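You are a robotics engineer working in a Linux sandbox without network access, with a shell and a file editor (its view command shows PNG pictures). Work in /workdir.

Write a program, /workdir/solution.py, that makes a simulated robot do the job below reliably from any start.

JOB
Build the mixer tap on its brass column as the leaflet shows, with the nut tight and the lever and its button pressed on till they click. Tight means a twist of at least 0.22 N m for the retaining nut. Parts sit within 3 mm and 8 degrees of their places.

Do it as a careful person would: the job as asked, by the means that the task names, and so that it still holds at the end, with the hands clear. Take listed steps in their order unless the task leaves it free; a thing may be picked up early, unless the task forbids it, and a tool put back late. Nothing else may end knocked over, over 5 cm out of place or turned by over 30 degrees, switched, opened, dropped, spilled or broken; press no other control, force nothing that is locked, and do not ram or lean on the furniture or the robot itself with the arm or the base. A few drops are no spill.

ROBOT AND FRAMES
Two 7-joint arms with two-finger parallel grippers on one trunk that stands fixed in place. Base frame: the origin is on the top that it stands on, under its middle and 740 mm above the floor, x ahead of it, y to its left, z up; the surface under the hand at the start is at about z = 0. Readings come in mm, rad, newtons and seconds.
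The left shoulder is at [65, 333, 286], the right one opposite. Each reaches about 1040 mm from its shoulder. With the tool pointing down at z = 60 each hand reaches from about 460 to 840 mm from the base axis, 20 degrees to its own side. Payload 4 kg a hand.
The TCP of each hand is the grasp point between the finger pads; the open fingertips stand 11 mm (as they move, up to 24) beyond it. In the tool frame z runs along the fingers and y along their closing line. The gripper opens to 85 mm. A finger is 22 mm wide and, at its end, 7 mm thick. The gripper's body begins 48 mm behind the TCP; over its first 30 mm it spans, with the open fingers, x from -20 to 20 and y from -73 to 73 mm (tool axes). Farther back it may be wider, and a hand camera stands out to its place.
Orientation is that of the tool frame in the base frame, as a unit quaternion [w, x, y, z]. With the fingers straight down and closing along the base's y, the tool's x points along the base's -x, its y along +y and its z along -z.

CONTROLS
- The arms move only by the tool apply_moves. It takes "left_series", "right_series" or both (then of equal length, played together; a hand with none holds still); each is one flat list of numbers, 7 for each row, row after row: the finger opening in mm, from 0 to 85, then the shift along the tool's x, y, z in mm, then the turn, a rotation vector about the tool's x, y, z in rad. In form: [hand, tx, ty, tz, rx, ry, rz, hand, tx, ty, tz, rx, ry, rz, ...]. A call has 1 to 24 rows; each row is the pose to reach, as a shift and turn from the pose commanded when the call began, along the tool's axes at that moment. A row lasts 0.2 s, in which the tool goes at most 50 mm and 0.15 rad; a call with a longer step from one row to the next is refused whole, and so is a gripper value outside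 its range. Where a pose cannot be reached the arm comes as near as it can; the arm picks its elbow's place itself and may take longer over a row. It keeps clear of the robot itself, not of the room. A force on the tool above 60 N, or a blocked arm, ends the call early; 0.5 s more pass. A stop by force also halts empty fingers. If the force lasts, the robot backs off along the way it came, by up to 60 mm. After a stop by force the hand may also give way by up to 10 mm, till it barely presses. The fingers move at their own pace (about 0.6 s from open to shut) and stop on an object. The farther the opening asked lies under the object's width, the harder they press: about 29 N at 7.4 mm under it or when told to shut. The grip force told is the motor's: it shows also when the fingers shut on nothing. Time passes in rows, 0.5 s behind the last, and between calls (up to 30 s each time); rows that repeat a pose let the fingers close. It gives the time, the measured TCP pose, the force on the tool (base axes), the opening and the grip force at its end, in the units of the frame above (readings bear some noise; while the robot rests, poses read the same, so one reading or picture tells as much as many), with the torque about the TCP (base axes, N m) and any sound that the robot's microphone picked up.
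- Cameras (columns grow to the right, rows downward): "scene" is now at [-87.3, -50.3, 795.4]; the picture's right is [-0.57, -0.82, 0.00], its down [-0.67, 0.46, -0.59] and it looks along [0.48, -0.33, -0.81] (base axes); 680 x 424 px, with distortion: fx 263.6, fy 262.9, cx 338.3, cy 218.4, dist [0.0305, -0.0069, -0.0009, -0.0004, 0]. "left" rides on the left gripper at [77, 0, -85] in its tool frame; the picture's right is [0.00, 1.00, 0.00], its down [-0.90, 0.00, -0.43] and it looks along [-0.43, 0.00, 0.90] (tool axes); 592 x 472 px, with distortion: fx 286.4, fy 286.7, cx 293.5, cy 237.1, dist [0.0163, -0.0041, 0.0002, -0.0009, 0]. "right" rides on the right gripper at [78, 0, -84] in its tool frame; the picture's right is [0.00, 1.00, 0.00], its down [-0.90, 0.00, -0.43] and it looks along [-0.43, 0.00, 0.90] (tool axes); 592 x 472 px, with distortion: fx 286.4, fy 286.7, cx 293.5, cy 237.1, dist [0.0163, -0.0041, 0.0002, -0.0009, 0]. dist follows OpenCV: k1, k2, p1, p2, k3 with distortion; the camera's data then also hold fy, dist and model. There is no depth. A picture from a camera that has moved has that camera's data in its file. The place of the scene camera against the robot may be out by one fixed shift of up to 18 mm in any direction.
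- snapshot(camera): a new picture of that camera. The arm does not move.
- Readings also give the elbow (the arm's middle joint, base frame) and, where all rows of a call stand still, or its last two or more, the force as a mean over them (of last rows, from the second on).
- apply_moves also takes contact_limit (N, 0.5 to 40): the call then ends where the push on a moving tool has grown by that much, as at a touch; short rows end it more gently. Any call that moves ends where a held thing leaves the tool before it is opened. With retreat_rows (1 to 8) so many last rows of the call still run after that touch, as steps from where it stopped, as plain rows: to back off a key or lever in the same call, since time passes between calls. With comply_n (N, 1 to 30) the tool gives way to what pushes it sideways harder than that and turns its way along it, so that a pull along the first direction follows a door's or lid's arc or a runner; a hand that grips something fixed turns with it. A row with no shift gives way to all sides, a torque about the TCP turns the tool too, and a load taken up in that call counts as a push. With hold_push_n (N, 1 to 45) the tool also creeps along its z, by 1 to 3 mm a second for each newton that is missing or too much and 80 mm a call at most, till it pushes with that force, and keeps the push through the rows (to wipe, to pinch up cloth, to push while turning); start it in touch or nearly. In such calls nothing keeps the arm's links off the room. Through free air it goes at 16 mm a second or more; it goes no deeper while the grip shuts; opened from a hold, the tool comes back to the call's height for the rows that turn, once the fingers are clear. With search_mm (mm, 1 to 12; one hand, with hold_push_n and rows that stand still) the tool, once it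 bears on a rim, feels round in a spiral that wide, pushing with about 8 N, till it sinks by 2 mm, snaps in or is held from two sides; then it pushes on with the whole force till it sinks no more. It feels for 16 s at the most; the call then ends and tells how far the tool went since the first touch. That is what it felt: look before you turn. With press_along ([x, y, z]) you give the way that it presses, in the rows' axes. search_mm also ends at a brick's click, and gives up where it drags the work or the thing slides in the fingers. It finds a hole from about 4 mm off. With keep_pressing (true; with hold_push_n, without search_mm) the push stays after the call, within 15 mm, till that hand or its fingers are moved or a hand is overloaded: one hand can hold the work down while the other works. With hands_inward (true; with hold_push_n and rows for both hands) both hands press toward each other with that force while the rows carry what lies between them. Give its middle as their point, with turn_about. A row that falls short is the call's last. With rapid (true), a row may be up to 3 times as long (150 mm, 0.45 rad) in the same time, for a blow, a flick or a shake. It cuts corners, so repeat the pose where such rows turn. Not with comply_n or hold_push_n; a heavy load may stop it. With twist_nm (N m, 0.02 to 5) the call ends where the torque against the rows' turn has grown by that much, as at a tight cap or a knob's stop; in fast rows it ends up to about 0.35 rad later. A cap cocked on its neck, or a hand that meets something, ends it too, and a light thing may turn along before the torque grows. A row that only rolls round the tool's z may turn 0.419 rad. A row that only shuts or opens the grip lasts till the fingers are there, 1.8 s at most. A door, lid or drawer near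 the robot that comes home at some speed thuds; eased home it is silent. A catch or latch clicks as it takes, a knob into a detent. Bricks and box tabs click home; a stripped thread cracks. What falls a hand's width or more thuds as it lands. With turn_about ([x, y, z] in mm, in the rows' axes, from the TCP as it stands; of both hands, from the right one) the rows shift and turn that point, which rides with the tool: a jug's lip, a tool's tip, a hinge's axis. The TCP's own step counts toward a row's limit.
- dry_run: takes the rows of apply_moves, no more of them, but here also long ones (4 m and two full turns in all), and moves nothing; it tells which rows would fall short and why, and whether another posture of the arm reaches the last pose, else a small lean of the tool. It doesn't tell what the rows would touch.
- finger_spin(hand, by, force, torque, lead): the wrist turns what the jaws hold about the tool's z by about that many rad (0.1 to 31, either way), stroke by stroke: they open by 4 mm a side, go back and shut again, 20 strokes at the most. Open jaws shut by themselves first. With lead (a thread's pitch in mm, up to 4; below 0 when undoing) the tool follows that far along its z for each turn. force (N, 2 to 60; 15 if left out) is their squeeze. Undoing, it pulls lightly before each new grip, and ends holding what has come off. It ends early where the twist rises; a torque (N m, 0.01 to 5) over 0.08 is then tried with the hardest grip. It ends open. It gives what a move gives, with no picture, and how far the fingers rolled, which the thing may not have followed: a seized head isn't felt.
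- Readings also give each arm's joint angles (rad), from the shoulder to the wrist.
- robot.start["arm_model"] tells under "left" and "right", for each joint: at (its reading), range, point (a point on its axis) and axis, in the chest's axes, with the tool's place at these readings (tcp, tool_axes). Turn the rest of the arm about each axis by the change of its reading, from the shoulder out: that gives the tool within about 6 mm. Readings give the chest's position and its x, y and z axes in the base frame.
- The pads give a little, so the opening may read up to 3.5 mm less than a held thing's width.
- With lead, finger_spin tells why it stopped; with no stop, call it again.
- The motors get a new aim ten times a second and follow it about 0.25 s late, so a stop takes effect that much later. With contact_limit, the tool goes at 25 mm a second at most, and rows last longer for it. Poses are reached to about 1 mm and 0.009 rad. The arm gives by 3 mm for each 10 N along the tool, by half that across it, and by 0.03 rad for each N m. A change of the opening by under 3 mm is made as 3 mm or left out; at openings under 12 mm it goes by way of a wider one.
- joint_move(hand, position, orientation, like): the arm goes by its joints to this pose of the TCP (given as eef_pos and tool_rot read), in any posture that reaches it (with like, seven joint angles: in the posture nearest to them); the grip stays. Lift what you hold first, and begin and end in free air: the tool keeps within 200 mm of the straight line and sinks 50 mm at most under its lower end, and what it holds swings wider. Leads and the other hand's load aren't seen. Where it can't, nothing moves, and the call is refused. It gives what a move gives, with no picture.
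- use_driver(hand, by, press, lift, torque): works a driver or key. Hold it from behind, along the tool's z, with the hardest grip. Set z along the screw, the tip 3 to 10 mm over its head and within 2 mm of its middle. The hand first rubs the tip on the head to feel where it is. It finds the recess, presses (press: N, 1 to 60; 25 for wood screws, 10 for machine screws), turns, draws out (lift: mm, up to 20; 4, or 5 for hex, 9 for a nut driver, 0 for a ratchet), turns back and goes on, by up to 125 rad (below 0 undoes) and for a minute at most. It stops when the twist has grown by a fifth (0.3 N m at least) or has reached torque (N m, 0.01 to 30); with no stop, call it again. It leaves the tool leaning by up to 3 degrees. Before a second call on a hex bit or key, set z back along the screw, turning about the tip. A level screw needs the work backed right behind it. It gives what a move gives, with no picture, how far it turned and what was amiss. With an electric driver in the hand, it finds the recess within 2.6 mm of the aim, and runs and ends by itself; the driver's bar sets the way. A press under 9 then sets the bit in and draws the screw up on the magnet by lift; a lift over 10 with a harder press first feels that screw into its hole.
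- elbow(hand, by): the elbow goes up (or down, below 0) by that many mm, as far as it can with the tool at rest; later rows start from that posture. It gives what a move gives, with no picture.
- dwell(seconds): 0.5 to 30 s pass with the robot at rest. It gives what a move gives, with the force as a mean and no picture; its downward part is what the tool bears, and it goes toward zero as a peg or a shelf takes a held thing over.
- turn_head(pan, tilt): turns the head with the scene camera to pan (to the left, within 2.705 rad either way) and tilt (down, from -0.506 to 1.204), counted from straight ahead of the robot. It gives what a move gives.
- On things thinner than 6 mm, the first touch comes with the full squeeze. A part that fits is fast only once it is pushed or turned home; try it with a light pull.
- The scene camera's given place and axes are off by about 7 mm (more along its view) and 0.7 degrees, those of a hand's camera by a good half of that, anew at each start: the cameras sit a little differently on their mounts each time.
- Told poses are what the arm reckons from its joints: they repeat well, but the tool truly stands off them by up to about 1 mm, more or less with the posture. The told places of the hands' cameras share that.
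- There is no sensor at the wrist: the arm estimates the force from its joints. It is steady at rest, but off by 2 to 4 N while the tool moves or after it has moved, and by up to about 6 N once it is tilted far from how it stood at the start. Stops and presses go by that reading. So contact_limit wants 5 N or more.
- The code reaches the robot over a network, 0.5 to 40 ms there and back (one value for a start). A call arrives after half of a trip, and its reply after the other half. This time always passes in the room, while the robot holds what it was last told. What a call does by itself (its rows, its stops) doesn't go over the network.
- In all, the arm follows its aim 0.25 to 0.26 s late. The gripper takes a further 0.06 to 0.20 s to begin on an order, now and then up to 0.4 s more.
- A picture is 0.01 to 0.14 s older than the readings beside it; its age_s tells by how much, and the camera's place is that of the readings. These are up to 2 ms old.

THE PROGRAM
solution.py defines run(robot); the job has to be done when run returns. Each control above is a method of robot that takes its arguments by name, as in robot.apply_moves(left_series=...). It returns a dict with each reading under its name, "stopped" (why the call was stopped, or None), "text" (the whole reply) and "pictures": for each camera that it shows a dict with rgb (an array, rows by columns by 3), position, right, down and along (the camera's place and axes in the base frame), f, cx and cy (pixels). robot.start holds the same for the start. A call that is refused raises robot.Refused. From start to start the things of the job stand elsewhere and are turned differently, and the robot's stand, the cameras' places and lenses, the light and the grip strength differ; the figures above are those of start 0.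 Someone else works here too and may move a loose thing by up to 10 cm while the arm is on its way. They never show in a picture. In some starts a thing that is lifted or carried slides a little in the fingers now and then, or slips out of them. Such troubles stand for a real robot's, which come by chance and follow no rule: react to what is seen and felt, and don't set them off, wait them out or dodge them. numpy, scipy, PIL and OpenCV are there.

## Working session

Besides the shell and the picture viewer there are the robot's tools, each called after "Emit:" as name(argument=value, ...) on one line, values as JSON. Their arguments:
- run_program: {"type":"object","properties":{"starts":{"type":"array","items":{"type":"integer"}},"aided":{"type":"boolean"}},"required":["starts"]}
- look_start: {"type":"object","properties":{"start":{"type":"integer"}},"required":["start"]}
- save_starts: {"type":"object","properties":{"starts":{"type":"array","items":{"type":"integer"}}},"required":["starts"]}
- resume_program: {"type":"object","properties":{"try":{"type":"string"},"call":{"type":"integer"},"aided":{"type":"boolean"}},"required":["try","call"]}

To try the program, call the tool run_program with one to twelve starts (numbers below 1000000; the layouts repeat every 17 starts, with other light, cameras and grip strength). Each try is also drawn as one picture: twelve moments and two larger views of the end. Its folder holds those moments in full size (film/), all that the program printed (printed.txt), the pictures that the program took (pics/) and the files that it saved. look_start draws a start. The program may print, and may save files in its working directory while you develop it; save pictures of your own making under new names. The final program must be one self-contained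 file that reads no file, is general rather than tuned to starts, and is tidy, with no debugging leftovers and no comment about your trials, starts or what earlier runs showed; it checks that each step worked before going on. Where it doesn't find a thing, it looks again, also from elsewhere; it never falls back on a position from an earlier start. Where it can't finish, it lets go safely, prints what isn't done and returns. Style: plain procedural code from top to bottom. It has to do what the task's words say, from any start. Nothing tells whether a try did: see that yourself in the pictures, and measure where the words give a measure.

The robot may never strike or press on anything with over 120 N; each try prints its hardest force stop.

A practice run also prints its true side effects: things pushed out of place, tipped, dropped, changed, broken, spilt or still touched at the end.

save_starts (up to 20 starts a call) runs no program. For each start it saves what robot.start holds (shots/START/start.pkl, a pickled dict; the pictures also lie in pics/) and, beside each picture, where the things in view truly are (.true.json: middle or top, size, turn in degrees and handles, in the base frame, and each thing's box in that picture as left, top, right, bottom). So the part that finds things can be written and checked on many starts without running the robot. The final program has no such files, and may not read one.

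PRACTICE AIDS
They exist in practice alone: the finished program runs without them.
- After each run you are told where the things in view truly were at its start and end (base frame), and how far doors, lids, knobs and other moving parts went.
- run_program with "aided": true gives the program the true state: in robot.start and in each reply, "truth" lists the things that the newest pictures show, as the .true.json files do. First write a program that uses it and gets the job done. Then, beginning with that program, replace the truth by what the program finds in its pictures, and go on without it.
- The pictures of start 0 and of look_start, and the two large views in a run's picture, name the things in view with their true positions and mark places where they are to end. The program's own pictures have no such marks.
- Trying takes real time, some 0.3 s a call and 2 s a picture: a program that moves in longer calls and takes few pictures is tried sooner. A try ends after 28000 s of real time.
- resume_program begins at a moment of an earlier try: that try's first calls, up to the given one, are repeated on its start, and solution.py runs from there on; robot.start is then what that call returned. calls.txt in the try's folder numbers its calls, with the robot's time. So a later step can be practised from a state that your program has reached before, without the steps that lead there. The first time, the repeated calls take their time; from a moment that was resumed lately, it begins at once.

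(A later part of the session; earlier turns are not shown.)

```bash
cd /workdir && cat src/a_head.py src/b_arm.py src/c_move.py src/d_cam.py
```

```text
"""Builds the mixer tap on its brass column. Lengths are in mm, angles in rad, forces in N."""
import cv2
import numpy as np
from scipy.optimize import least_squares
from scipy.spatial.transform import Rotation

HANDS = ("left", "right")
UP = np.array([0.0, 0.0, 1.0])
WRIST = 309.5                   # from the wrist's middle to the TCP
UPPER_ARM, FOREARM = 420.8, 314.3

state = {}                      # the robot, its last reply and all that has been found out


class Trouble(Exception):
    """A step did not work out."""


# ---------------------------------------------------------------- geometry

def turn(rotvec):
    return Rotation.from_rotvec(np.asarray(rotvec, float)).as_matrix()


def rotvec(matrix):
    return Rotation.from_matrix(matrix).as_rotvec()


def unit(vector):
    return np.asarray(vector, float) / np.linalg.norm(vector)


def wrap(angle):
    return (angle + np.pi) % (2 * np.pi) - np.pi


def heading(angle):
    return np.array([np.cos(angle), np.sin(angle), 0.0])


def bearing(vector):
    return float(np.arctan2(vector[1], vector[0]))


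def down(yaw, lean=0.0):
    """Tool axes with the fingers down and the camera toward yaw; lean tips the wrist toward the camera."""
    return turn(yaw * UP) @ turn([0, lean, 0]) @ np.diag([1.0, -1.0, -1.0])


# ---------------------------------------------------------------- the arms

def pose(hand):
    w, x, y, z = state["reply"][hand + "_tool_rot"]
    return np.array(state["reply"][hand + "_eef_pos"], float), Rotation.from_quat([x, y, z, w]).as_matrix()


def joints(hand):
    return np.array(state["reply"][hand + "_joint angles"], float)


def shoulder(hand):
    base = state["model"][hand]["point"][0]
    return np.array([base[0], base[1], 0.0]) + state["chest"]


def fingertip(opening):
    """How far the fingertips stand beyond the TCP."""
    return float(np.interp(opening, [0, 25, 45, 65, 85], [24.1, 23.9, 21.7, 17.6, 10.8]))


def forward(hand, angles):
    """Tool position and axes, and the joints' points and axes, for seven joint angles."""
    model = state["model"][hand]
    steps = Rotation.from_rotvec(np.array(model["axis"]) * (angles - model["at"])[:, None]).as_matrix()
    axes, shift, points, directions = np.eye(3), state["chest"], [], []
    for point, axis, step in zip(np.array(model["point"]), np.array(model["axis"]), steps):
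        points.append(axes @ point + shift)
        directions.append(axes @ axis)
        axes = axes @ step
        shift = points[-1] - axes @ point
    tool = axes @ np.array(model["tool_axes"]).T
    return axes @ model["tcp"] + shift, tool, np.array(points), np.array(directions)


def posture(hand, position, axes):
    """Joint angles with the elbow straight above the line from shoulder to wrist, or None if out of reach."""
    reach = position - WRIST * axes[:, 2] - shoulder(hand)
    span = np.linalg.norm(reach)
    if not 252 < span < 715:
        return None
    side = 1 if hand == "right" else -1
    bend = np.arccos((span ** 2 - UPPER_ARM ** 2 - FOREARM ** 2) / (2 * UPPER_ARM * FOREARM))
    raised = np.arccos(reach[2] / span) - np.arcsin(FOREARM * np.sin(bend) / span)
    roll = wrap(bearing(axes[:, 0]) - bearing(reach))
    angles = np.array([side * bearing(reach), raised, 0, bend, 0, np.pi - raised - bend, side * roll])
    free = [0, 1, 3, 4, 5, 6]
    for _ in range(25):
        tcp, tool, points, directions = forward(hand, angles)
        error = np.concatenate([(position - tcp) / 300, rotvec(axes @ tool.T)])
        if np.linalg.norm(error) < 2e-3:
            angles = wrap(angles)
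            limits = np.array(state["model"][hand]["range"])
            inside = (angles > limits[:, 0] + 0.03) & (angles < limits[:, 1] - 0.03)
            return angles if inside.all() else None
        slope = np.vstack([np.cross(directions, tcp - points).T / 300, directions.T])[:, free]
        step = np.linalg.solve(slope.T @ slope + 1e-4 * np.eye(6), slope.T @ error)
        angles[free] += step / max(1.0, np.abs(step).max() / 0.5)
    return None


def call(name, **arguments):
    """Uses one control of the robot and keeps its reply."""
    reply = getattr(state["robot"], name)(**arguments)
    if "t" in reply:
        state["reply"] = reply
    if "snap" in str(reply.get("heard")):
        state["clicks"] += 1
    trace(name, reply) #DBG
    return reply


def series(hand, start, poses, opening):
    position, axes = start
    rows, twist = [], np.zeros(3)
    for row_position, row_axes in poses:
        short = rotvec(axes.T @ row_axes)
        long = short - 2 * np.pi * short / max(np.linalg.norm(short), 1e-9)
        twist = long if np.linalg.norm(long - twist) < np.linalg.norm(short - twist) else short
        rows.append([opening, *(axes.T @ (row_position - position)), *twist])
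    return {hand + "_series": [float(number) for row in rows for number in row]}


def follow(hand, poses, opening=None, **options):
    """Plays a list of tool poses, in as many calls as it takes. Returns why it was stopped, or None."""
    if opening is not None:
        state["opening"][hand] = opening
    start = pose(hand)
    for first in range(0, len(poses), 20):
        chunk = poses[first:first + 20]
        reply = call("apply_moves", **series(hand, start, chunk, state["opening"][hand]), **options)
        if reply["stopped"]:
            return reply["stopped"]
        start = chunk[-1]
    return None


def line(start, end, step=35.0):
    twist = rotvec(start[1].T @ end[1])
    count = int(np.ceil(max(np.linalg.norm(end[0] - start[0]) / step, np.linalg.norm(twist) / 0.13, 1)))
    return [(start[0] + (end[0] - start[0]) * part, start[1] @ turn(twist * part))
            for part in np.arange(1, count + 1) / count]


def move(hand, position, axes=None, opening=None, step=35.0, **options):
    """Moves the tool along a straight line."""
    start = pose(hand)
    end = (np.asarray(position, float), start[1] if axes is None else axes)
    return follow(hand, line(start, end, step), opening, **options)


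def settle(hand, position, axes):
    """Asks for a pose until the arm has truly come to it."""
    for _ in range(3):
        here, tool = pose(hand)
        if np.linalg.norm(here - position) < 0.4 and np.linalg.norm(rotvec(axes @ tool.T)) < 0.006:
            return
        stop = follow(hand, line((here, tool), (position, axes), 10) + [(position, axes)])
        if stop:
            raise Trouble("the %s arm was stopped: %s" % (hand, stop))


def set_opening(hand, opening):
    follow(hand, [pose(hand)] * 3, opening)
    return state["reply"][hand + "_width"]


def reposture(hand, position, axes):
    """Goes to a pose by the joints, ending with the elbow up."""
    x, y, z, w = Rotation.from_matrix(axes).as_quat()
    angles = posture(hand, position, axes)
    if angles is None:
        raise Trouble("the %s arm cannot reach %s" % (hand, np.round(position)))
    try:
        call("joint_move", hand=hand, position=[float(v) for v in position], orientation=[w, x, y, z],
             like=[float(v) for v in angles])
    except state["robot"].Refused as refusal:
        raise Trouble("the %s arm found no way: %s" % (hand, refusal))


def polar(hand, position, axes):
    """A pose as wrist place (from the shoulder), roll against the arm's plane, and the remaining lean."""
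    reach = position - WRIST * axes[:, 2] - shoulder(hand)
    lean = np.cross(-UP, axes[:, 2])
    lean = lean * np.arccos(np.clip(-axes[2, 2], -1, 1)) / max(np.linalg.norm(lean), 1e-9)
    yaw = bearing((turn(-lean) @ axes)[:, 0])
    return reach, wrap(yaw - bearing(reach)), turn(-yaw * UP) @ lean


def swing(hand, start, end):
    """Poses from start to end that keep the wrist off the shoulder and the last joint off its stop."""
    (reach0, roll0, lean0), (reach1, roll1, lean1) = polar(hand, *start), polar(hand, *end)
    if np.linalg.norm(start[0] - pose(hand)[0]) < 400 and abs(roll0) > 2.2:
        told = joints(hand)[6] * (1 if hand == "right" else -1)
        roll0 = told + wrap(roll0 - told) if abs(told) > 1.6 else roll0
    radius0, radius1 = np.hypot(*reach0[:2]), np.hypot(*reach1[:2])
    dense = []
    for part in np.linspace(0, 1, 300):
        azimuth = bearing(reach0) + part * (bearing(reach1) - bearing(reach0))
        chord = reach0 + part * (reach1 - reach0)
        radius = max(chord @ heading(azimuth), min(radius0 + part * (radius1 - radius0), 300))
        yaw = azimuth + roll0 + part * (roll1 - roll0)
        axes = turn(yaw * UP) @ turn(lean0 + part * (lean1 - lean0)) @ down(0)
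        dense.append((shoulder(hand) + radius * heading(azimuth) + chord[2] * UP + WRIST * axes[:, 2], axes))
    poses, last = [], dense[0]
    for here in dense[1:-1]:
        if np.linalg.norm(here[0] - last[0]) > 32 or np.linalg.norm(rotvec(last[1].T @ here[1])) > 0.115:
            poses.append(here)
            last = here
    return poses + [end]


def route(hand, start, end, height):
    """Up to the given height, across, and down to the end."""
    over_start = (start[0] + UP * max(height - start[0][2], 0), start[1])
    over_end = (end[0] + UP * max(height - end[0][2], 0), end[1])
    return line(start, over_start) + swing(hand, over_start, over_end) + line(over_end, end)


def in_reach(hand, poses):
    """Asks the robot whether the arm can follow these poses from where it is."""
    picks = np.unique(np.linspace(0, len(poses) - 1, 24).round().astype(int))
    try:
        reply = call("dry_run", **series(hand, pose(hand), [poses[i] for i in picks], state["opening"][hand]))
    except state["robot"].Refused as refusal:
        dbg('REFUSED',str(refusal)[:100]) #DBG
        return False
    if "fall short" in reply["text"]: dbg(reply['text'][:200]) #DBG
    return "fall short" not in reply["text"]

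# ---------------------------------------------------------------- cameras

CAMERA_PLACE, CAMERA_TILT = np.array([77.0, 0.0, -85.0]), 0.445     # of a hand's camera, in the tool frame


def as_view(camera, picture):
    """A picture with all that is needed to measure in it."""
    return {"camera": camera, "rgb": np.asarray(picture["rgb"]),
            "told": (np.array(picture["position"], float),
                     np.column_stack([picture["right"], picture["down"], picture["along"]])),
            "lens": np.array([[picture["f"], 0, picture["cx"]], [0, picture["fy"], picture["cy"]], [0, 0, 1.0]]),
            "dist": np.array(picture["dist"], float)}


def look(camera):
    reply = call("snapshot", camera=camera)
    view = as_view(camera, reply["pictures"][camera])
    if camera in HANDS:
        view["tool"], view["width"] = pose(camera), state["reply"][camera + "_width"]
    return view


def camera_pose(view, mount=None):
    """The told place and axes of the camera, corrected by how it sits on its mount."""
    mount = state["mount"][view["camera"]] if mount is None else mount
    position, axes = view["told"]
    return position + axes @ mount[:3], axes @ turn(mount[3:])


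def project(view, points, mount=None):
    position, axes = camera_pose(view, mount)
    local = (np.asarray(points, float) - position) @ axes
    depth = np.maximum(local[..., 2], 1e-3)
    x, y = np.clip(local[..., 0] / depth, -2, 2), np.clip(local[..., 1] / depth, -2, 2)
    k1, k2, p1, p2 = view["dist"][:4]
    r2 = x * x + y * y
    gain = 1 + k1 * r2 + k2 * r2 * r2
    u = x * gain + 2 * p1 * x * y + p2 * (r2 + 2 * x * x)
    v = y * gain + 2 * p2 * x * y + p1 * (r2 + 2 * y * y)
    lens = view["lens"]
    return np.stack([lens[0, 0] * u + lens[0, 2], lens[1, 1] * v + lens[1, 2]], axis=-1)


def on_plane(view, pixels, height):
    """Where the rays through these pixels meet a level plane."""
    position, axes = camera_pose(view)
    flat = cv2.undistortPoints(np.array(pixels, float).reshape(-1, 1, 2), view["lens"], view["dist"])[:, 0]
    rays = np.column_stack([flat, np.ones(len(flat))]) @ axes.T
    return position + rays * ((height - position[2]) / np.minimum(rays[:, 2], -1e-3))[:, None]


def sample(image, pixels):
    """The image's values between its pixels; zero outside it."""
    shape = pixels.shape[:-1]
    flat = pixels.reshape(-1, 2).astype(np.float32)
    padded = np.concatenate([flat, np.zeros((-len(flat) % 512, 2), np.float32)]).reshape(-1, 512, 2)
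    values = cv2.remap(image, padded, None, cv2.INTER_LINEAR)
    return values.reshape((-1,) + image.shape[2:])[:len(flat)].reshape(shape + image.shape[2:])


def in_sight(view, points):
    """Which points lie inside the picture and are not behind the hand's own fingers."""
    position, axes = camera_pose(view)
    pixels = project(view, points)
    rows, columns = view["rgb"].shape[:2]
    u, v = pixels[..., 0], pixels[..., 1]
    inside = (u > 2) & (u < columns - 3) & (v > 2) & (v < rows - 3) & ((points - position) @ axes[:, 2] > 20)
    if view["camera"] in HANDS:
        tcp, tool = view["tool"]
        eye, local = (position - tcp) @ tool, (points - tcp) @ tool
        gap, tip = view["width"] / 2, fingertip(view["width"])
        for x in (12, 0, -12):
            part = (eye[0] - x) / np.maximum(eye[0] - local[..., 0], 1e-3)
            aside, depth = np.abs(eye[1] + part * (local[..., 1] - eye[1])), eye[2] + part * (local[..., 2] - eye[2])
            finger = (aside > gap - 1.5) & (depth < tip + 2) & ((aside < gap + 11) | (depth < tip - 16))
            inside &= ~((part < 1) & (finger | (depth < -30)))
    return inside


def ground(x_range, y_range, pitch, height):
    xs, ys = np.meshgrid(np.arange(*x_range, pitch), np.arange(*y_range, pitch), indexing="ij")
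    return np.stack([xs, ys, np.full(xs.shape, float(height))], axis=-1)


def colours(view):
    """Per pixel: brightness, redness and blueness, as logarithms against the green of the bench."""
    if "colours" not in view:
        logs = np.log(cv2.GaussianBlur(view["rgb"].astype(np.float32), (0, 0), 0.7) + 6)
        tint = np.dstack([logs.mean(axis=2), logs[..., 0] - logs[..., 1], logs[..., 2] - logs[..., 1]])
        points = ground((-60, 560), (-1200, 800), 5, 0).reshape(-1, 3)
        seen = sample(cv2.blur(tint, (3, 3)), project(view, points[in_sight(view, points)]))
        seen = seen[(seen[:, 1] + seen[:, 2] < -0.16) & (seen[:, 1] < 0.15) & (seen[:, 2] < 0.05)
                    & (seen[:, 1] > -0.5) & (seen[:, 2] > -0.6)]
        bench = state.get("bench", {}).get(view["camera"], np.array([4.7, -0.17, -0.23]))
        if len(seen) > 400:
            counts, reds, blues = np.histogram2d(seen[:, 1], seen[:, 2], 65, [[-0.5, 0.15], [-0.6, 0.05]])
            i, j = np.unravel_index(cv2.GaussianBlur(counts, (0, 0), 2).argmax(), counts.shape)
            bench = np.median(seen[np.hypot(seen[:, 1] - reds[i], seen[:, 2] - blues[j]) < 0.06], axis=0)
            state.setdefault("bench", {})[view["camera"]] = bench
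        view["bench"], view["colours"] = bench, tint - bench.astype(np.float32)
    return view["colours"]


def peaks(score, spacing, least):
    """Indices of the local maxima above a least value, the best first."""
    tops = cv2.dilate(score, np.ones((2 * spacing + 1,) * 2, np.uint8))
    found = np.argwhere((score >= tops) & (score > least))
    return [tuple(index) for index in found[np.argsort(-score[tuple(found.T)])]]
```

```bash
cd /workdir && cat src/e_fit.py src/f_plate.py src/g_parts.py
```

```text
# ---------------------------------------------------------------- fitting outlines to pictures
# An outline is an array with a row for each edge point: the point, the edge's direction, and the change of colour
# (red, green, blue) that is expected across the edge, from its right side to its left; zero stands for any change.

ANY = (0, 0, 0)


def edge_rows(points, directions, change):
    points = np.asarray(points, float)
    return np.hstack([points, np.broadcast_to(directions, points.shape), np.broadcast_to(change, points.shape)])


def circle(radius, height, change=ANY, middle=(0, 0), count=48):
    """A level circle; change is the colour inside it less that outside it."""
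    angles = np.arange(count) * 2 * np.pi / count
    cos, sin = np.cos(angles), np.sin(angles)
    points = np.column_stack([middle[0] + radius * cos, middle[1] + radius * sin, np.full(count, height)])
    return edge_rows(points, np.column_stack([-sin, cos, 0 * cos]), change)


def stroke(start, end, change=ANY, count=8):
    return edge_rows(np.linspace(start, end, count), unit(np.subtract(end, start)), change)


def flanks(eye, start, end, radius, change=ANY, count=8):
    """The two outer edges of a round bar as the eye sees them; change is the bar's colour less that beside it."""
    start, end = np.array(start, float), np.array(end, float)
    along = unit(end - start)
    toward = eye - start - along * ((eye - start) @ along)
    near = min(radius / max(np.linalg.norm(toward), 1e-9), 1.0)
    toward = unit(toward + 1e-9)
    forth, aside = radius * near * toward, radius * np.sqrt(1 - near ** 2) * np.cross(along, toward)
    return np.vstack([stroke(start + forth + aside, end + forth + aside, change, count),
                      stroke(end + forth - aside, start + forth - aside, change, count)])


def drum(eye, radius, low, high, change):
    """The silhouette of a cylinder about the z axis."""
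    top, bottom = circle(radius, high, change), circle(radius, low, change)
    near = top[:, :2] @ eye[:2] > radius ** 2
    rows = [top[near != (eye[2] > high)], bottom[near != (eye[2] < low)]]
    count = int(np.hypot(*eye[:2]) / np.linalg.norm(eye) * (high - low) / 2.5)
    if near.any() and count > 1:
        rows.append(flanks(eye, (0, 0, low), (0, 0, high), radius, change, count))
    return np.vstack(rows)


def behind(points, eye, radius, low, high):
    """Which points an upright cylinder about the z axis hides from the eye."""
    along = eye - points
    rise = np.where(np.abs(along[:, 2]) < 1e-6, 1e-6, along[:, 2])
    enter, leave = np.sort([(low - points[:, 2]) / rise, (high - points[:, 2]) / rise], axis=0)
    enter, leave = np.maximum(enter, 0), np.minimum(leave, 1)
    nearest = -np.sum(points[:, :2] * along[:, :2], axis=1) / np.maximum(np.sum(along[:, :2] ** 2, axis=1), 1e-9)
    gap = np.linalg.norm(points[:, :2] + along[:, :2] * np.clip(nearest, enter, leave)[:, None], axis=1)
    return (leave > enter + 1e-6) & (gap < radius)


def shades(view):
    """The picture, smoothed a little and scaled so that the bench reads 1 in every colour."""
    if "shades" not in view:
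        colours(view)
        level, red, blue = view["bench"]
        bench = np.exp(level - (red + blue) / 3 + np.array([red, 0, blue]))
        view["shades"] = ((cv2.GaussianBlur(view["rgb"].astype(np.float32), (0, 0), 0.8) + 6) / bench).astype(np.float32)
    return view["shades"]


def edge_strength(steps, change):
    """How well colour steps across an edge agree with the expected change."""
    size = np.linalg.norm(change, axis=-1)
    matched = np.sum(steps * change, axis=-1) / np.maximum(size, 1e-9)
    return np.where(size > 0, np.maximum(matched, 0), np.linalg.norm(steps, axis=-1))


def left_of(pixels, ahead):
    """Unit vectors across an edge in the picture, toward its left side."""
    along = ahead - pixels
    along /= np.maximum(np.linalg.norm(along, axis=-1, keepdims=True), 1e-9)
    return np.stack([along[..., 1], -along[..., 0]], axis=-1)


def find_edges(view, pixels, normals, change, reach):
    """For each edge point, the offset along its normal of the best edge within reach, and that edge's strength."""
    offsets = np.arange(-reach - 1.5, reach + 1.6, 0.5)
    profile = sample(shades(view), pixels[:, None] + normals[:, None] * offsets[None, :, None])
    strength = edge_strength(profile[:, 4:] - profile[:, :-4], change[:, None])
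    offsets = offsets[2:-2]
    is_top = (strength[:, 1:-1] >= strength[:, :-2]) & (strength[:, 1:-1] > strength[:, 2:])
    liking = np.sqrt(strength[:, 1:-1]) * is_top * np.exp(-0.5 * (offsets[1:-1] / reach) ** 2)
    rows, best = np.arange(len(pixels)), liking.argmax(axis=1) + 1
    before, top, after = strength[rows, best - 1], strength[rows, best], strength[rows, best + 1]
    fraction = np.clip(0.5 * (after - before) / np.maximum(2 * top - before - after, 1e-6), -0.5, 0.5)
    return offsets[best] + 0.5 * fraction, top * (liking.max(axis=1) > 0)


def fit(views, outline, placed, guess, reaches, prior=None):
    """Fits numbers so that an outline lies on the edges in the pictures.

    placed(numbers, view) gives the outline's position and axes and the camera's mount; outline(eye) gives the edges
    seen from a place in the outline's own frame. Returns the numbers and the share of edge points that were met.
    """
    numbers = np.array(guess, float)

    def pixels_of(values, view, points):
        position, axes, mount = placed(values, view)
        return project(view, position + points @ axes.T, mount)

    def misses(values):
        parts = [weight * np.sum((pixels_of(values, view, points) - found) * normals, axis=1)
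                 for view, points, found, normals, weight in edges]
        return np.concatenate(parts)

    for reach in reaches:
        edges = []
        for view in views:
            position, axes, mount = placed(numbers, view)
            rows = outline(axes.T @ (camera_pose(view, mount)[0] - position))
            rows = rows[in_sight(view, position + rows[:, :3] @ axes.T)]
            if len(rows):
                pixels = pixels_of(numbers, view, rows[:, :3])
                normals = left_of(pixels, pixels_of(numbers, view, rows[:, :3] + 0.1 * rows[:, 3:6]))
                offsets, strength = find_edges(view, pixels, normals, rows[:, 6:], reach)
                weight = np.clip((strength - 0.04) / 0.12, 0, 1)
                edges.append((view, rows[:, :3], pixels + normals * offsets[:, None], normals, weight))
        if sum(len(edge[1]) for edge in edges) < 12:
            return numbers, 0.0
        for _ in range(4):
            miss = misses(numbers)
            trust = 1 / (1 + (miss / max(0.4, reach / 4)) ** 2)
            slope = np.column_stack([(misses(numbers + 1e-4 * step) - miss) / 1e-4 for step in np.eye(len(numbers))])
            stiffness = 1e-6 + (0 if prior is None else 1 / np.square(prior)) * np.ones(len(numbers))
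            numbers -= np.linalg.solve(slope.T @ (trust[:, None] * slope) + np.diag(stiffness),
                                       slope.T @ (trust * miss) + stiffness * (numbers - guess))
    weight = np.concatenate([edge[4] for edge in edges])
    state['dbg_edges'], state['dbg_miss'] = edges, misses(numbers) #DBG
    return numbers, float(np.mean((np.abs(misses(numbers)) < 0.9 * weight) & (weight > 0.2)))


# ---------------------------------------------------------------- the plate with the column

PLATE_TOP, DOT_SPAN = 20.0, 54.0


def shifted(image, x, y, pitch):
    """A map of the bench, read x and y mm farther on."""
    return np.roll(image, (-round(x / pitch), -round(y / pitch)), (0, 1))


def spot_plate(view):
    """Score (up to 3), middle and yaw of the best red dot, blue dot and dark triangle on wood."""
    points = ground((150, 620), (-1000, 700), 2.5, PLATE_TOP)
    flat = sample(colours(view), project(view, points)) * in_sight(view, points)[..., None]
    inner = cv2.GaussianBlur(flat, (0, 0), 1.5)
    around = np.median([shifted(inner, *(16 * heading(a)[:2]), 2.5) for a in np.arange(10) * np.pi / 5], axis=0)
    spots = inner - around
    on_wood = (around[..., 1] > 0.25) & (around[..., 2] < -0.15)
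    wood = ((inner[..., 1] > 0.25) & (inner[..., 2] < -0.15)).astype(np.float32)
    marks = [spots[..., 1] / 0.45 * (spots[..., 2] > 0.05), spots[..., 2] / 0.9 * (spots[..., 1] < -0.15),
             -spots[..., 0] / 0.3]
    marks = [cv2.GaussianBlur(cv2.dilate(np.clip(mark * on_wood, 0, 1), np.ones((3, 3), np.uint8)), (0, 0), 0.7)
             for mark in marks]
    best = (0.0, None, None)
    for yaw in np.radians(np.arange(-180, 180, 3)):
        frame = turn(yaw * UP)[:2, :2]
        score = sum(shifted(mark, *(frame @ at), 2.5)
                    for mark, at in zip(marks, ([0, DOT_SPAN], [0, -DOT_SPAN], [-42, 0])))
        score *= sum(shifted(wood, *(frame @ [x, y]), 2.5) for x in (-28, 28) for y in (-62, -40, 40, 62)) / 8
        if score.max() > best[0]:
            best = (float(score.max()), points[np.unravel_index(score.argmax(), score.shape)], float(yaw))
    return best



def plate_outline(eye):
    """The dots, the triangle and the screws, in the plate's frame."""
    corners = [(-51.45, 0, 0), (-37.56, -7.2, 0), (-37.56, 7.2, 0)]
    rows = [circle(8.75, 0, (0, -1, -0.2), (0, DOT_SPAN), 24), circle(8.75, 0, (-1, -0.3, 0.8), (0, -DOT_SPAN), 24)]
    rows += [stroke(corners[i], corners[i - 2], (-1, -0.6, -0.2))[2:-2] for i in range(3)]
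    rows += [circle(3.66, 0.7, (0, 0.4, 1), (x, y), 12) for x in (-48, 48) for y in (-68, 68)]
    rows = np.vstack(rows)
    return rows[~behind(rows[:, :3], eye, 25, 0, 82)]


def fit_plate(views, middle, yaw):
    """The plate's middle and yaw, the camera's mount, and the share of the marks' edges that were met."""
    def placed(numbers, view):
        return np.array([numbers[0], numbers[1], PLATE_TOP]), turn(numbers[2] * UP), numbers[3:]

    numbers, met = fit(views, plate_outline, placed, [middle[0], middle[1], yaw, 0, 0, 0, 0, 0, 0],
                       (12, 8, 5, 3, 2), [300, 300, 30, 15, 15, 15, 0.06, 0.06, 0.06])
    return np.array([numbers[0], numbers[1], 0.0]), numbers[2], numbers[3:], met


# ---------------------------------------------------------------- the parts
# A part's frame has its origin under the middle of its round body, z up its axis and x toward its tube, lug or handle.
# tint: hue, hue range and least depth of its colour; face: inner radius, outer radius and height of its top face.

GREY, RED, BRASS, BLUE, TEAL = (0.5, 0.7, 0.16), (-0.15, 0.45, 0.6), (-0.85, 0.8, 0.3), (2.0, 0.65, 0.45), (2.85, 0.6, 0.35)
PARTS = {
    "foot ring": dict(tint=GREY, face=(22.7, 28, 11), radius=28.5, height=12),
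    "glide ring": dict(tint=GREY, face=(22.5, 28, 7.5), radius=28, height=8),
    "spout": dict(tint=GREY, face=(22.7, 27.3, 42), radius=26.5, height=42),
    "cartridge": dict(tint=BLUE, face=(0, 19, 24), radius=17.5, height=70),
    "nut": dict(tint=BRASS, face=(0, 25, 26), radius=25.5, height=30),
    "limiter ring": dict(tint=RED, face=(12, 16.5, 8), radius=16.5, height=9),
    "dome": dict(tint=GREY, face=(18.4, 26, 42), radius=29, height=43),
    "lever": dict(tint=GREY, face=(0, 20, 28), radius=21, height=28),
    "button": dict(tint=TEAL, face=(0, 9, 13), radius=9, height=15),
}
LIGHTER, DARKER = (1, 0.5, 1), (-1, -0.5, -1)
TUBE = np.array([[40, 0, 25.0], [140, 0, 63.0]])
HANDLE = np.array([[30, 0, 23.5], [88, 0, 32.5]])


def outline_of(name, eye):
    """The edges of a part that can be seen from a place in its own frame."""
    if name == "foot ring":
        rows = [circle(22.7, 10.9, DARKER), circle(27.7, 11.3, LIGHTER)]
    elif name == "glide ring":
        rows = [circle(22.5, 7.2, DARKER), circle(28.3, 7.6, LIGHTER)]
    elif name == "spout":
        rows = [flanks(eye, *TUBE, 9.3, LIGHTER, 16)]
        if eye[2] > 42 + 0.5 * np.hypot(*eye[:2]):
            rows += [circle(23.1, 42, DARKER), circle(26.9, 42, LIGHTER)]
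        else:
            rows += [drum(eye, 26, 0, 42, LIGHTER), flanks(eye, (160, 0, 32), (160, 0, 55), 10, LIGHTER, 6)]
    elif name == "cartridge":
        stem = [(4.3, -4.3, 69.6), (4.3, 4.3, 69.6), (-4.3, 4.3, 69.6), (-4.3, -4.3, 69.6)]
        lug = [(18, -3, 20), (21.6, -3, 20), (21.6, 3, 20), (18, 3, 20)]
        body = np.vstack([drum(eye, 17.5, 0, 35.5, (-0.6, -0.4, 1))]
                         + [stroke(lug[i], lug[i + 1], LIGHTER, 5)[1:-1] for i in range(3)])
        neck = drum(eye, 11.6, 35.5, 46.5, (1, 0.5, -0.3))
        rows = [body[~behind(body[:, :3], eye, 17, 0, 35) & ~behind(body[:, :3], eye, 12.5, 35, 47)], neck]
        rows += [stroke(stem[i - 1], stem[i], LIGHTER, 5)[1:-1] for i in range(4)]
    elif name == "nut":
        rows = [circle(12.4, 29.4, (-1, -0.7, 0)), circle(25.5, 29.5, (1, 0.3, -0.3))]
    elif name == "limiter ring":
        rows = [circle(11.9, 7.8, (-1, 0.3, 0)), circle(16.9, 8, (1, -0.3, -0.2))]
    elif name == "dome":
        rows = [circle(18.4, 43, DARKER), circle(27.4, 38.9, LIGHTER)]
    elif name == "lever":
        rows = [circle(5.8, 28, DARKER, count=24), circle(20.5, 27.3, (1, 0, 1), count=36),
                stroke(HANDLE[0] - [0, 9.1, 0], HANDLE[1] - [0, 8.3, 0], LIGHTER, 16),
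                stroke(HANDLE[1] + [0, 8.3, 0], HANDLE[0] + [0, 9.1, 0], LIGHTER, 16)]
    else:
        rows = [drum(eye, 9.1, 5.5, 13.5, (-1, 0.3, 0.7))]
    return np.vstack(rows)


def likeness(view, tint):
    """Per pixel, from 0 to 1: how well its colour matches a tint."""
    if tint not in view:
        red, blue = colours(view)[..., 1], colours(view)[..., 2]
        hue, spread, least = tint
        depth = np.hypot(red, blue)
        match = np.clip(1.5 * (1 - np.abs(wrap(np.arctan2(blue, red) - hue)) / spread), 0, 1) * np.clip(depth / least, 0, 1)
        if tint == GREY:
            glare = np.clip((colours(view)[..., 0] - 0.4) / 0.2, 0, 1) * (red > 0.08)
            match = np.maximum(match, glare) * np.clip((blue + 0.1) / 0.1, 0, 1) * np.clip((0.5 - depth) / 0.15, 0, 1)
        view[tint] = match.astype(np.float32)
    return view[tint]


def spot(view, tint, face, x_range, y_range):
    """Scores (up to 1) and places of the round faces of this colour and size that the view shows."""
    inner, outer, height = face
    points = ground(x_range, y_range, 2.0, height)
    seen = in_sight(view, points)
    flat = sample(likeness(view, tint), project(view, points)) * seen
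    x, y = np.meshgrid(*[np.arange(-40, 41, 2.0)] * 2, indexing="ij")
    radius, sector = np.hypot(x, y), np.floor(np.arctan2(y, x) / np.pi * 2 + 0.5) % 4

    def mean(image, mask):
        return cv2.filter2D(image, -1, (mask / mask.sum()).astype(np.float32), borderType=cv2.BORDER_CONSTANT)

    band = (radius >= inner) & (radius <= outer)
    arcs = np.array([mean(flat, band & (sector == k)) for k in range(4)])
    beside = mean(flat, (radius > outer + 4) & (radius < outer + 11))
    if inner:
        beside = np.maximum(beside, mean(flat, radius < inner - 3))
    score = (arcs.mean(axis=0) + arcs.min(axis=0)) / 2 - beside
    score *= mean(seen.astype(np.float32), radius < outer + 6) > 0.9
    return [(float(score[index]), points[index] * [1, 1, 0]) for index in peaks(score, 8, 0.15)[:8]]
```

```bash
cd /workdir && cat src/h_room.py src/i_find.py
```

```text
# ---------------------------------------------------------------- keeping clear of things
# A block is a rounded box: middle, axes, half sizes and radius. The hand and what it holds are a set of balls.

LOOSE_TOP = 100.0               # nothing that lies about on the bench is taller
LEAFLET_LEAN = 0.49


def bar(start, end, radius):
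    along = np.subtract(end, start)
    axes = turn(bearing(along) * UP) @ turn([0, -np.arctan2(along[2], np.hypot(*along[:2])), 0])
    return np.add(start, end) / 2, axes, np.array([np.linalg.norm(along) / 2, 0, 0]), radius


def leaflet_block(foot, yaw, half_width):
    axes = turn(yaw * UP) @ turn([0, LEAFLET_LEAN, 0])
    return foot + axes @ [40, 0, 150], axes, np.array([40, half_width, 150]), 0.0


def blocks(with_tap=True):
    """The robot's own posts, the walls, the plate and the leaflet, and the tap as far as it is built."""
    found = [bar(shoulder(hand) * [1, 1, 0], shoulder(hand), 52) for hand in HANDS] + [bar([0, 0, 0], [0, 0, 750], 48)]
    if "plate" in state:
        middle, front = state["plate"], state["front"]
        found += [(middle, front, np.array([59, 78, PLATE_TOP]), 0.0), state["leaflet"],
                  (middle + front @ [-850, 0, 0], front, np.array([500, 2000, 2000]), 0.0),
                  (middle + front @ [0, 1080, 0], front, np.array([2000, 500, 2000]), 0.0)]
        if "spout" in state["built"]:
            found.append(bar(middle + front @ [40, 0, 65], middle + front @ [162, 0, 108], 12))
        if with_tap:
            found.append((middle, front, np.array([12, 12, state["top"] - 10]), 16.0))
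            if "lever" in state["built"]:
                found.append(bar(middle + front @ [20, 0, 160], middle + front @ [90, 0, 168], 10))
    return found


def gaps(points, with_tap=True):
    """How far each point is from the nearest block."""
    least = np.full(points.shape[:-1], 999.0)
    for middle, axes, half, radius in blocks(with_tap):
        beyond = np.abs((points - middle) @ axes) - half
        gap = np.linalg.norm(np.maximum(beyond, 0), axis=-1) + np.minimum(beyond.max(axis=-1), 0)
        least = np.minimum(least, gap - radius)
    return least


def hand_balls(opening):
    """Middles (tool frame) and radii."""
    gap, tip = opening / 2, fingertip(opening)
    finger = [(x, gap + y, tip - z, radius) for x in (-7, 7) for y, z, radius in ((3.5, 4, 4), (4, 16, 5), (6, 30, 6))]
    finger += [(0, gap + 12, tip - 50, 14), (0, gap / 2 + 32, -55, 20), (72, 25, -105, 22)]
    body = [(0, 0, -110, 42), (0, 0, -170, 48), (0, 0, -240, 50), (0, 0, -310, 55)]
    return np.array([(x, side * y, z, radius) for x, y, z, radius in finger for side in (-1, 1)] + body)


def part_balls(name):
    """Middles (the part's frame) and radii."""
    radius, height = PARTS[name]["radius"], PARTS[name]["height"]
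    small = min(radius, height / 2)
    balls = [(*((radius - small) * heading(angle)[:2]), z, small)
             for angle in np.arange(8) * np.pi / 4 for z in (small, height - small)]
    if name == "spout":
        balls += [(x, 0, 10 + 0.38 * x, 11) for x in range(40, 161, 12)] + [(160, 0, 42, 12)]
    if name == "lever":
        balls += [(x, 0, 16 + 0.15 * x, 8) for x in range(26, 91, 8)]
    return np.array(balls)


def balls_at(balls, poses):
    """Where the balls' middles are at each of these poses."""
    return np.array([position + balls[:, :3] @ axes.T for position, axes in poses])


def clearance(balls, poses, with_tap=True):
    return float((gaps(balls_at(balls, poses), with_tap) - balls[:, 3]).min())


def travel(hand, position, axes, opening=None):
    """Goes to a pose over all that is in the way; by the joints where the tool's own way is not open."""
    end = (np.asarray(position, float), axes)
    other = HANDS[hand == "left"]
    if not state["parked"][other]:
        park(other)
    state["parked"][hand] = False
    balls = hand_balls(max(state["opening"][hand], opening or 0))
    if state["held"] and state["held"]["hand"] == hand:
        load = part_balls(state["held"]["name"])
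        load[:, :3] = balls_at(load, [state["held"]["pose"]])[0]
        balls = np.vstack([balls, load])
    start, poses = pose(hand), None
    for height in range(110, 400, 15):
        over = [(place + UP * max(height - place[2], 0), tool) for place, tool in (start, end)]
        across = over[:1] + swing(hand, *over)
        if (balls_at(balls, across)[..., 2] - balls[:, 3]).min() > LOOSE_TOP:
            if clearance(balls, across) > min(12, clearance(balls, [over[0]]) - 1, clearance(balls, [over[1]]) - 1, 400 - height):
                poses = line(start, over[0]) + across[1:] + line(over[1], end)
                break
    if poses is None or not in_reach(hand, poses):
        over = [(place + UP * max(350 - place[2], 0), tool) for place, tool in (start, end)]
        dbg('joint move', hand, np.round(end[0])) #DBG
        if not in_reach(hand, line(start, over[0])):
            over[0] = (start[0] + UP * max(230 - start[0][2], 0), start[1])
        go(hand, line(start, over[0]))
        reposture(hand, *(over[1] if posture(hand, *over[1]) is not None else (end[0] + UP * max(250 - end[0][2], 0), axes)))
        poses = line(pose(hand), end)
        if not in_reach(hand, poses):
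            raise Trouble("the %s arm cannot come down at %s" % (hand, np.round(end[0])))
    go(hand, poses, opening)


def go(hand, poses, opening=None):
    stop = follow(hand, poses, opening)
    if stop:
        raise Trouble("the %s arm was stopped on its way: %s" % (hand, stop))


def park(hand):
    """Lifts the hand clear of everything, in front of its shoulder."""
    state["parked"] = dict.fromkeys(HANDS, True)
    travel(hand, shoulder(hand) * [1, 1, 0] + [300, 0, 330], down(0), None if state["held"] else 85)
    state["parked"][hand] = True


def strain(hand, position, axes):
    """A cost for awkward poses: a long or folded arm, a wrist rolled far round, a reach across the trunk."""
    reach = position - WRIST * axes[:, 2] - shoulder(hand)
    span, roll = np.linalg.norm(reach), abs(wrap(bearing(axes[:, 0]) - bearing(reach)))
    if not 256 < span < 712:
        return np.inf
    across = position[1] * (1 if hand == "right" else -1)
    return (max(span - 560, 0) / 80 + max(285 - span, 0) / 30 + 0.15 * roll + 4 * max(roll - 2.3, 0)
            + max(across, 0) / 150 + 2 * max(abs(bearing(reach)) - 1.6, 0))


# ---------------------------------------------------------------- looking round

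def in_the_open(eye, points):
    """Which points the eye sees past the robot's posts, the plate, the tap and the leaflet."""
    parts = np.linspace(0.03, 1, 24).reshape((-1,) + (1,) * points.ndim)
    return gaps(points + parts * (eye - points)).min(axis=0) > 0


def vantages(target, distance, slant=0.0):
    """Hands and poses from which a camera sees the target from about this far and this slant, the best first."""
    options, balls = [], hand_balls(85)
    for hand in state["column"]:
        for yaw in np.arange(16) * np.pi / 8:
            for lean, row, far in ((lean, row, far) for lean in (-0.5, -0.3, -0.12, 0, 0.2, 0.45)
                                   for row in (-0.46, -0.33, -0.1) for far in (1, 1.3)):
                axes = down(yaw, lean)
                ray = axes @ turn([0, -CAMERA_TILT - np.arctan(row), 0]) @ UP
                eye = target - ray * distance * far
                position = eye - axes @ CAMERA_PLACE
                cost = (5 * abs(np.arccos(-ray[2]) - slant) + 0.5 * abs(lean) + 4 * (far - 1) + abs(row + 0.33)
                        + strain(hand, position, axes) + 0.1 * np.linalg.norm(rotvec(pose(hand)[1].T @ axes)))
                if np.isfinite(cost):
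                    options.append((cost + 0.3 * state["parked"][hand], hand, position, axes, eye))
    for _, hand, position, axes, eye in sorted(options, key=lambda option: option[0]):
        lowest = (balls_at(balls, [(position, axes)])[..., 2] - balls[:, 3]).min()
        if (lowest > LOOSE_TOP and clearance(balls, [(position, axes)]) > 20 and in_the_open(eye, target + 25 * UP)
                and posture(hand, position, axes) is not None):
            yield hand, position, axes


def look_at(target, distance, slant=0.0):
    """A picture of the target from a hand's camera, or None if no arm can give one."""
    for (hand, position, axes), _ in zip(vantages(target, distance, slant), range(5)):
        try:
            travel(hand, position, axes, 85)
        except Trouble as trouble:
            print("Looking from elsewhere, since %s." % trouble)
            continue
        return look(hand)
    return None


def bench_area():
    return (-80, state["plate"][0] + 260), (state["plate"][1] - 600, state["plate"][1] + 620)


def survey(slant=0.0):
    """Takes new pictures of the bench until all of it has been seen from well above."""
    points = ground(*bench_area(), 30, 10)
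    unseen = gaps(points) > 5
    views = []
    for y in np.arange(-480, 481, 240) + state["plate"][1]:
        for x in (420, 200, 20):
            near = (np.abs(points[..., 0] - x) < 125) & (np.abs(points[..., 1] - y) < 125)
            if (unseen & near).sum() < 12:
                continue
            wanted = points[unseen & near]
            target = wanted[np.linalg.norm(wanted - wanted.mean(axis=0), axis=1).argmin()]
            view = look_at(target, 400, slant)
            if view:
                views.append(view)
                eye = camera_pose(view)[0]
                steep = np.linalg.norm((points - eye)[..., :2], axis=-1) < 0.85 * eye[2]
                whole = np.all([in_sight(view, points + 35 * heading(angle)) for angle in (0, 1.6, 3.2, 4.8)], axis=0)
                unseen &= ~(steep & whole & in_the_open(eye, points))
    state["survey"], state["tried"] = views, []


def bare(view):
    """Per pixel, 0 or 1: whether it shows the bench itself."""
    if "bare" not in view:
        red, blue = colours(view)[..., 1], colours(view)[..., 2]
        mask = (red > -0.2) & (red < 0.09) & (blue > -0.35) & (blue < 0.12)
        view["bare"] = cv2.erode(cv2.medianBlur(mask.astype(np.uint8), 3), np.ones((3, 3), np.uint8)).astype(np.float32)
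    return view["bare"]


def seen_empty(views, points):
    """Which points some view sees the bench through."""
    return np.any([in_sight(view, points) & (sample(bare(view), project(view, points)) > 0.5) for view in views], axis=0)


def find_leaflet(views):
    """The block of the leaflet that stands behind the plate."""
    best = (-np.inf, None)
    local = ground((30, 280), (-420, 420), 4, 0)
    for yaw in bearing(-state["front"][:, 0]) + np.arange(-0.2, 0.21, 0.025):
        points = state["plate"] + local @ turn(yaw * UP).T
        filled = 1 - seen_empty(views, points).astype(np.float32)
        wide, short = cv2.blur(filled, (105, 5)), cv2.blur(filled, (9, 5))
        score = shifted(wide, 12, 0, 4) - shifted(wide, -12, 0, 4)
        score -= (shifted(short, 12, 235, 4) + shifted(short, 12, -235, 4)) / 4
        score[:7], score[-6:], score[:, :65], score[:, -65:] = -1, -1, -1, -1
        if score.max() > best[0]:
            best = (score.max(), leaflet_block(points[np.unravel_index(score.argmax(), score.shape)], yaw, 215))
    return best[1]


def clutter(views, middle, own=None):
    """A function that tells how far balls near this place are from whatever lies there; own balls do not count."""
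    levels = np.arange(3, LOOSE_TOP, 7)
    points = ground((middle[0] - 150, middle[0] + 150), (middle[1] - 150, middle[1] + 150), 3, 0)
    others = np.ones(points.shape[:2], bool)
    for ball in [] if own is None else own:
        others &= np.linalg.norm(points[..., :2] - ball[:2], axis=-1) > ball[3] + 4
    filled = np.array([others & ~seen_empty(views, points + level * UP) for level in levels])
    filled = np.logical_or.accumulate(filled[::-1])[::-1]
    room = np.array([3 * cv2.distanceTransform(1 - layer.astype(np.uint8), cv2.DIST_L2, 5) for layer in filled])
    state['dbg_filled'] = filled #DBG

    def gap(middles, radii):
        cell = np.clip(np.round((middles[..., :2] - points[0, 0, :2]) / 3).astype(int), 0, 99)
        level = np.round((middles[..., 2] - 0.7 * radii - 6) / 7).astype(int)
        found = room[np.clip(level, 0, len(levels) - 1), cell[..., 0], cell[..., 1]] - radii
        return np.where(level < len(levels), np.minimum(found, 99), 99)

    return gap


# ---------------------------------------------------------------- finding a part

def faces(name):
    """The round faces by which a part shows on the bench, each with the ways in which it may then lie."""
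    if name != "spout":
        return [(PARTS[name]["face"], [(np.zeros(3), np.eye(3))])]
    tipped = turn([0, 0.23, 0])
    sides = [turn([0, 0, -0.34 * side]) @ turn([side * 1.36, 0, 0]) for side in (1, -1)]
    return [((22.7, 27.3, 48), [(UP * z - tipped @ (42 * UP), tipped) for z in (47, 52)]),
            ((0, 21, 36), [(UP * 29 - axes @ (21 * UP), axes) for axes in sides])]


def pointing(name, view, position, axes):
    """How well the view shows the part's tube, handle or lug where this pose has it."""
    if name == "cartridge":
        inside, beside = np.array([[19.7, -1, 20], [19.7, 1, 20]]), np.array([[18.5, -7.5, 20], [18.5, 7.5, 20]])
        image = shades(view)[..., 0]
    else:
        inside = np.linspace(*(TUBE if name == "spout" else HANDLE), 12)
        across = axes.T @ unit(np.cross(UP, axes @ (inside[-1] - inside[0])))
        beside = np.vstack([inside + 18 * across, inside - 18 * across])
        image = likeness(view, GREY)
    values = []
    for points in (inside, beside):
        points = position + points @ axes.T
        values.append(sample(image, project(view, points))[in_sight(view, points)])
    if 2 * len(values[0]) < len(inside) or not len(values[1]):
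        return 0.0
    if name == "cartridge":
        return float(values[0].mean() - values[1].max())
    return float((values[0].mean() + np.percentile(values[0], 15)) / 2 - values[1].mean())


def measure(name, views, position, axes, freedom, reaches=(6, 4, 2)):
    """Fits a part's pose; freedom is how far it may shift and turn along the base's axes. Adds the share met."""
    def placed(numbers, view):
        return position + numbers[:3], turn(numbers[3:]) @ axes, None

    numbers, met = fit(views, lambda eye: outline_of(name, eye), placed, np.zeros(6), reaches, freedom)
    return (*placed(numbers, None)[:2], met)


def lying_freedom(name):
    if name == "spout":
        return [30, 30, 2, 0.02, 0.02, 0.3]
    return [30, 30, 0.1, 1e-4, 1e-4, 0.3 if name in ("lever", "cartridge") else 1e-4]


def sightings(name, view, x_range, y_range):
    """Score, position and axes for each place in this view that looks like the part."""
    found = []
    for face, lies in faces(name):
        for score, place in spot(view, PARTS[name]["tint"], face, x_range, y_range):
            if gaps(place + (PLATE_TOP + 12) * UP) < 8 or not in_the_open(camera_pose(view)[0], place + 45 * UP):
                continue
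            poses = [(place + shift, axes) for shift, axes in lies]
            if name in ("spout", "lever"):
                poses = [(place + turn(yaw * UP) @ shift, turn(yaw * UP) @ axes)
                         for shift, axes in lies for yaw in np.arange(120) * np.pi / 60]
                marks = [pointing(name, view, *each) for each in poses]
                score, poses = np.sqrt(score * max(max(marks), 0.05)), [poses[int(np.argmax(marks))]]
            position, axes, met = measure(name, [view], *poses[0], lying_freedom(name), (5, 3, 2))
            found.append((score * met, position, axes))
    return sorted(found, key=lambda each: -each[0])
```

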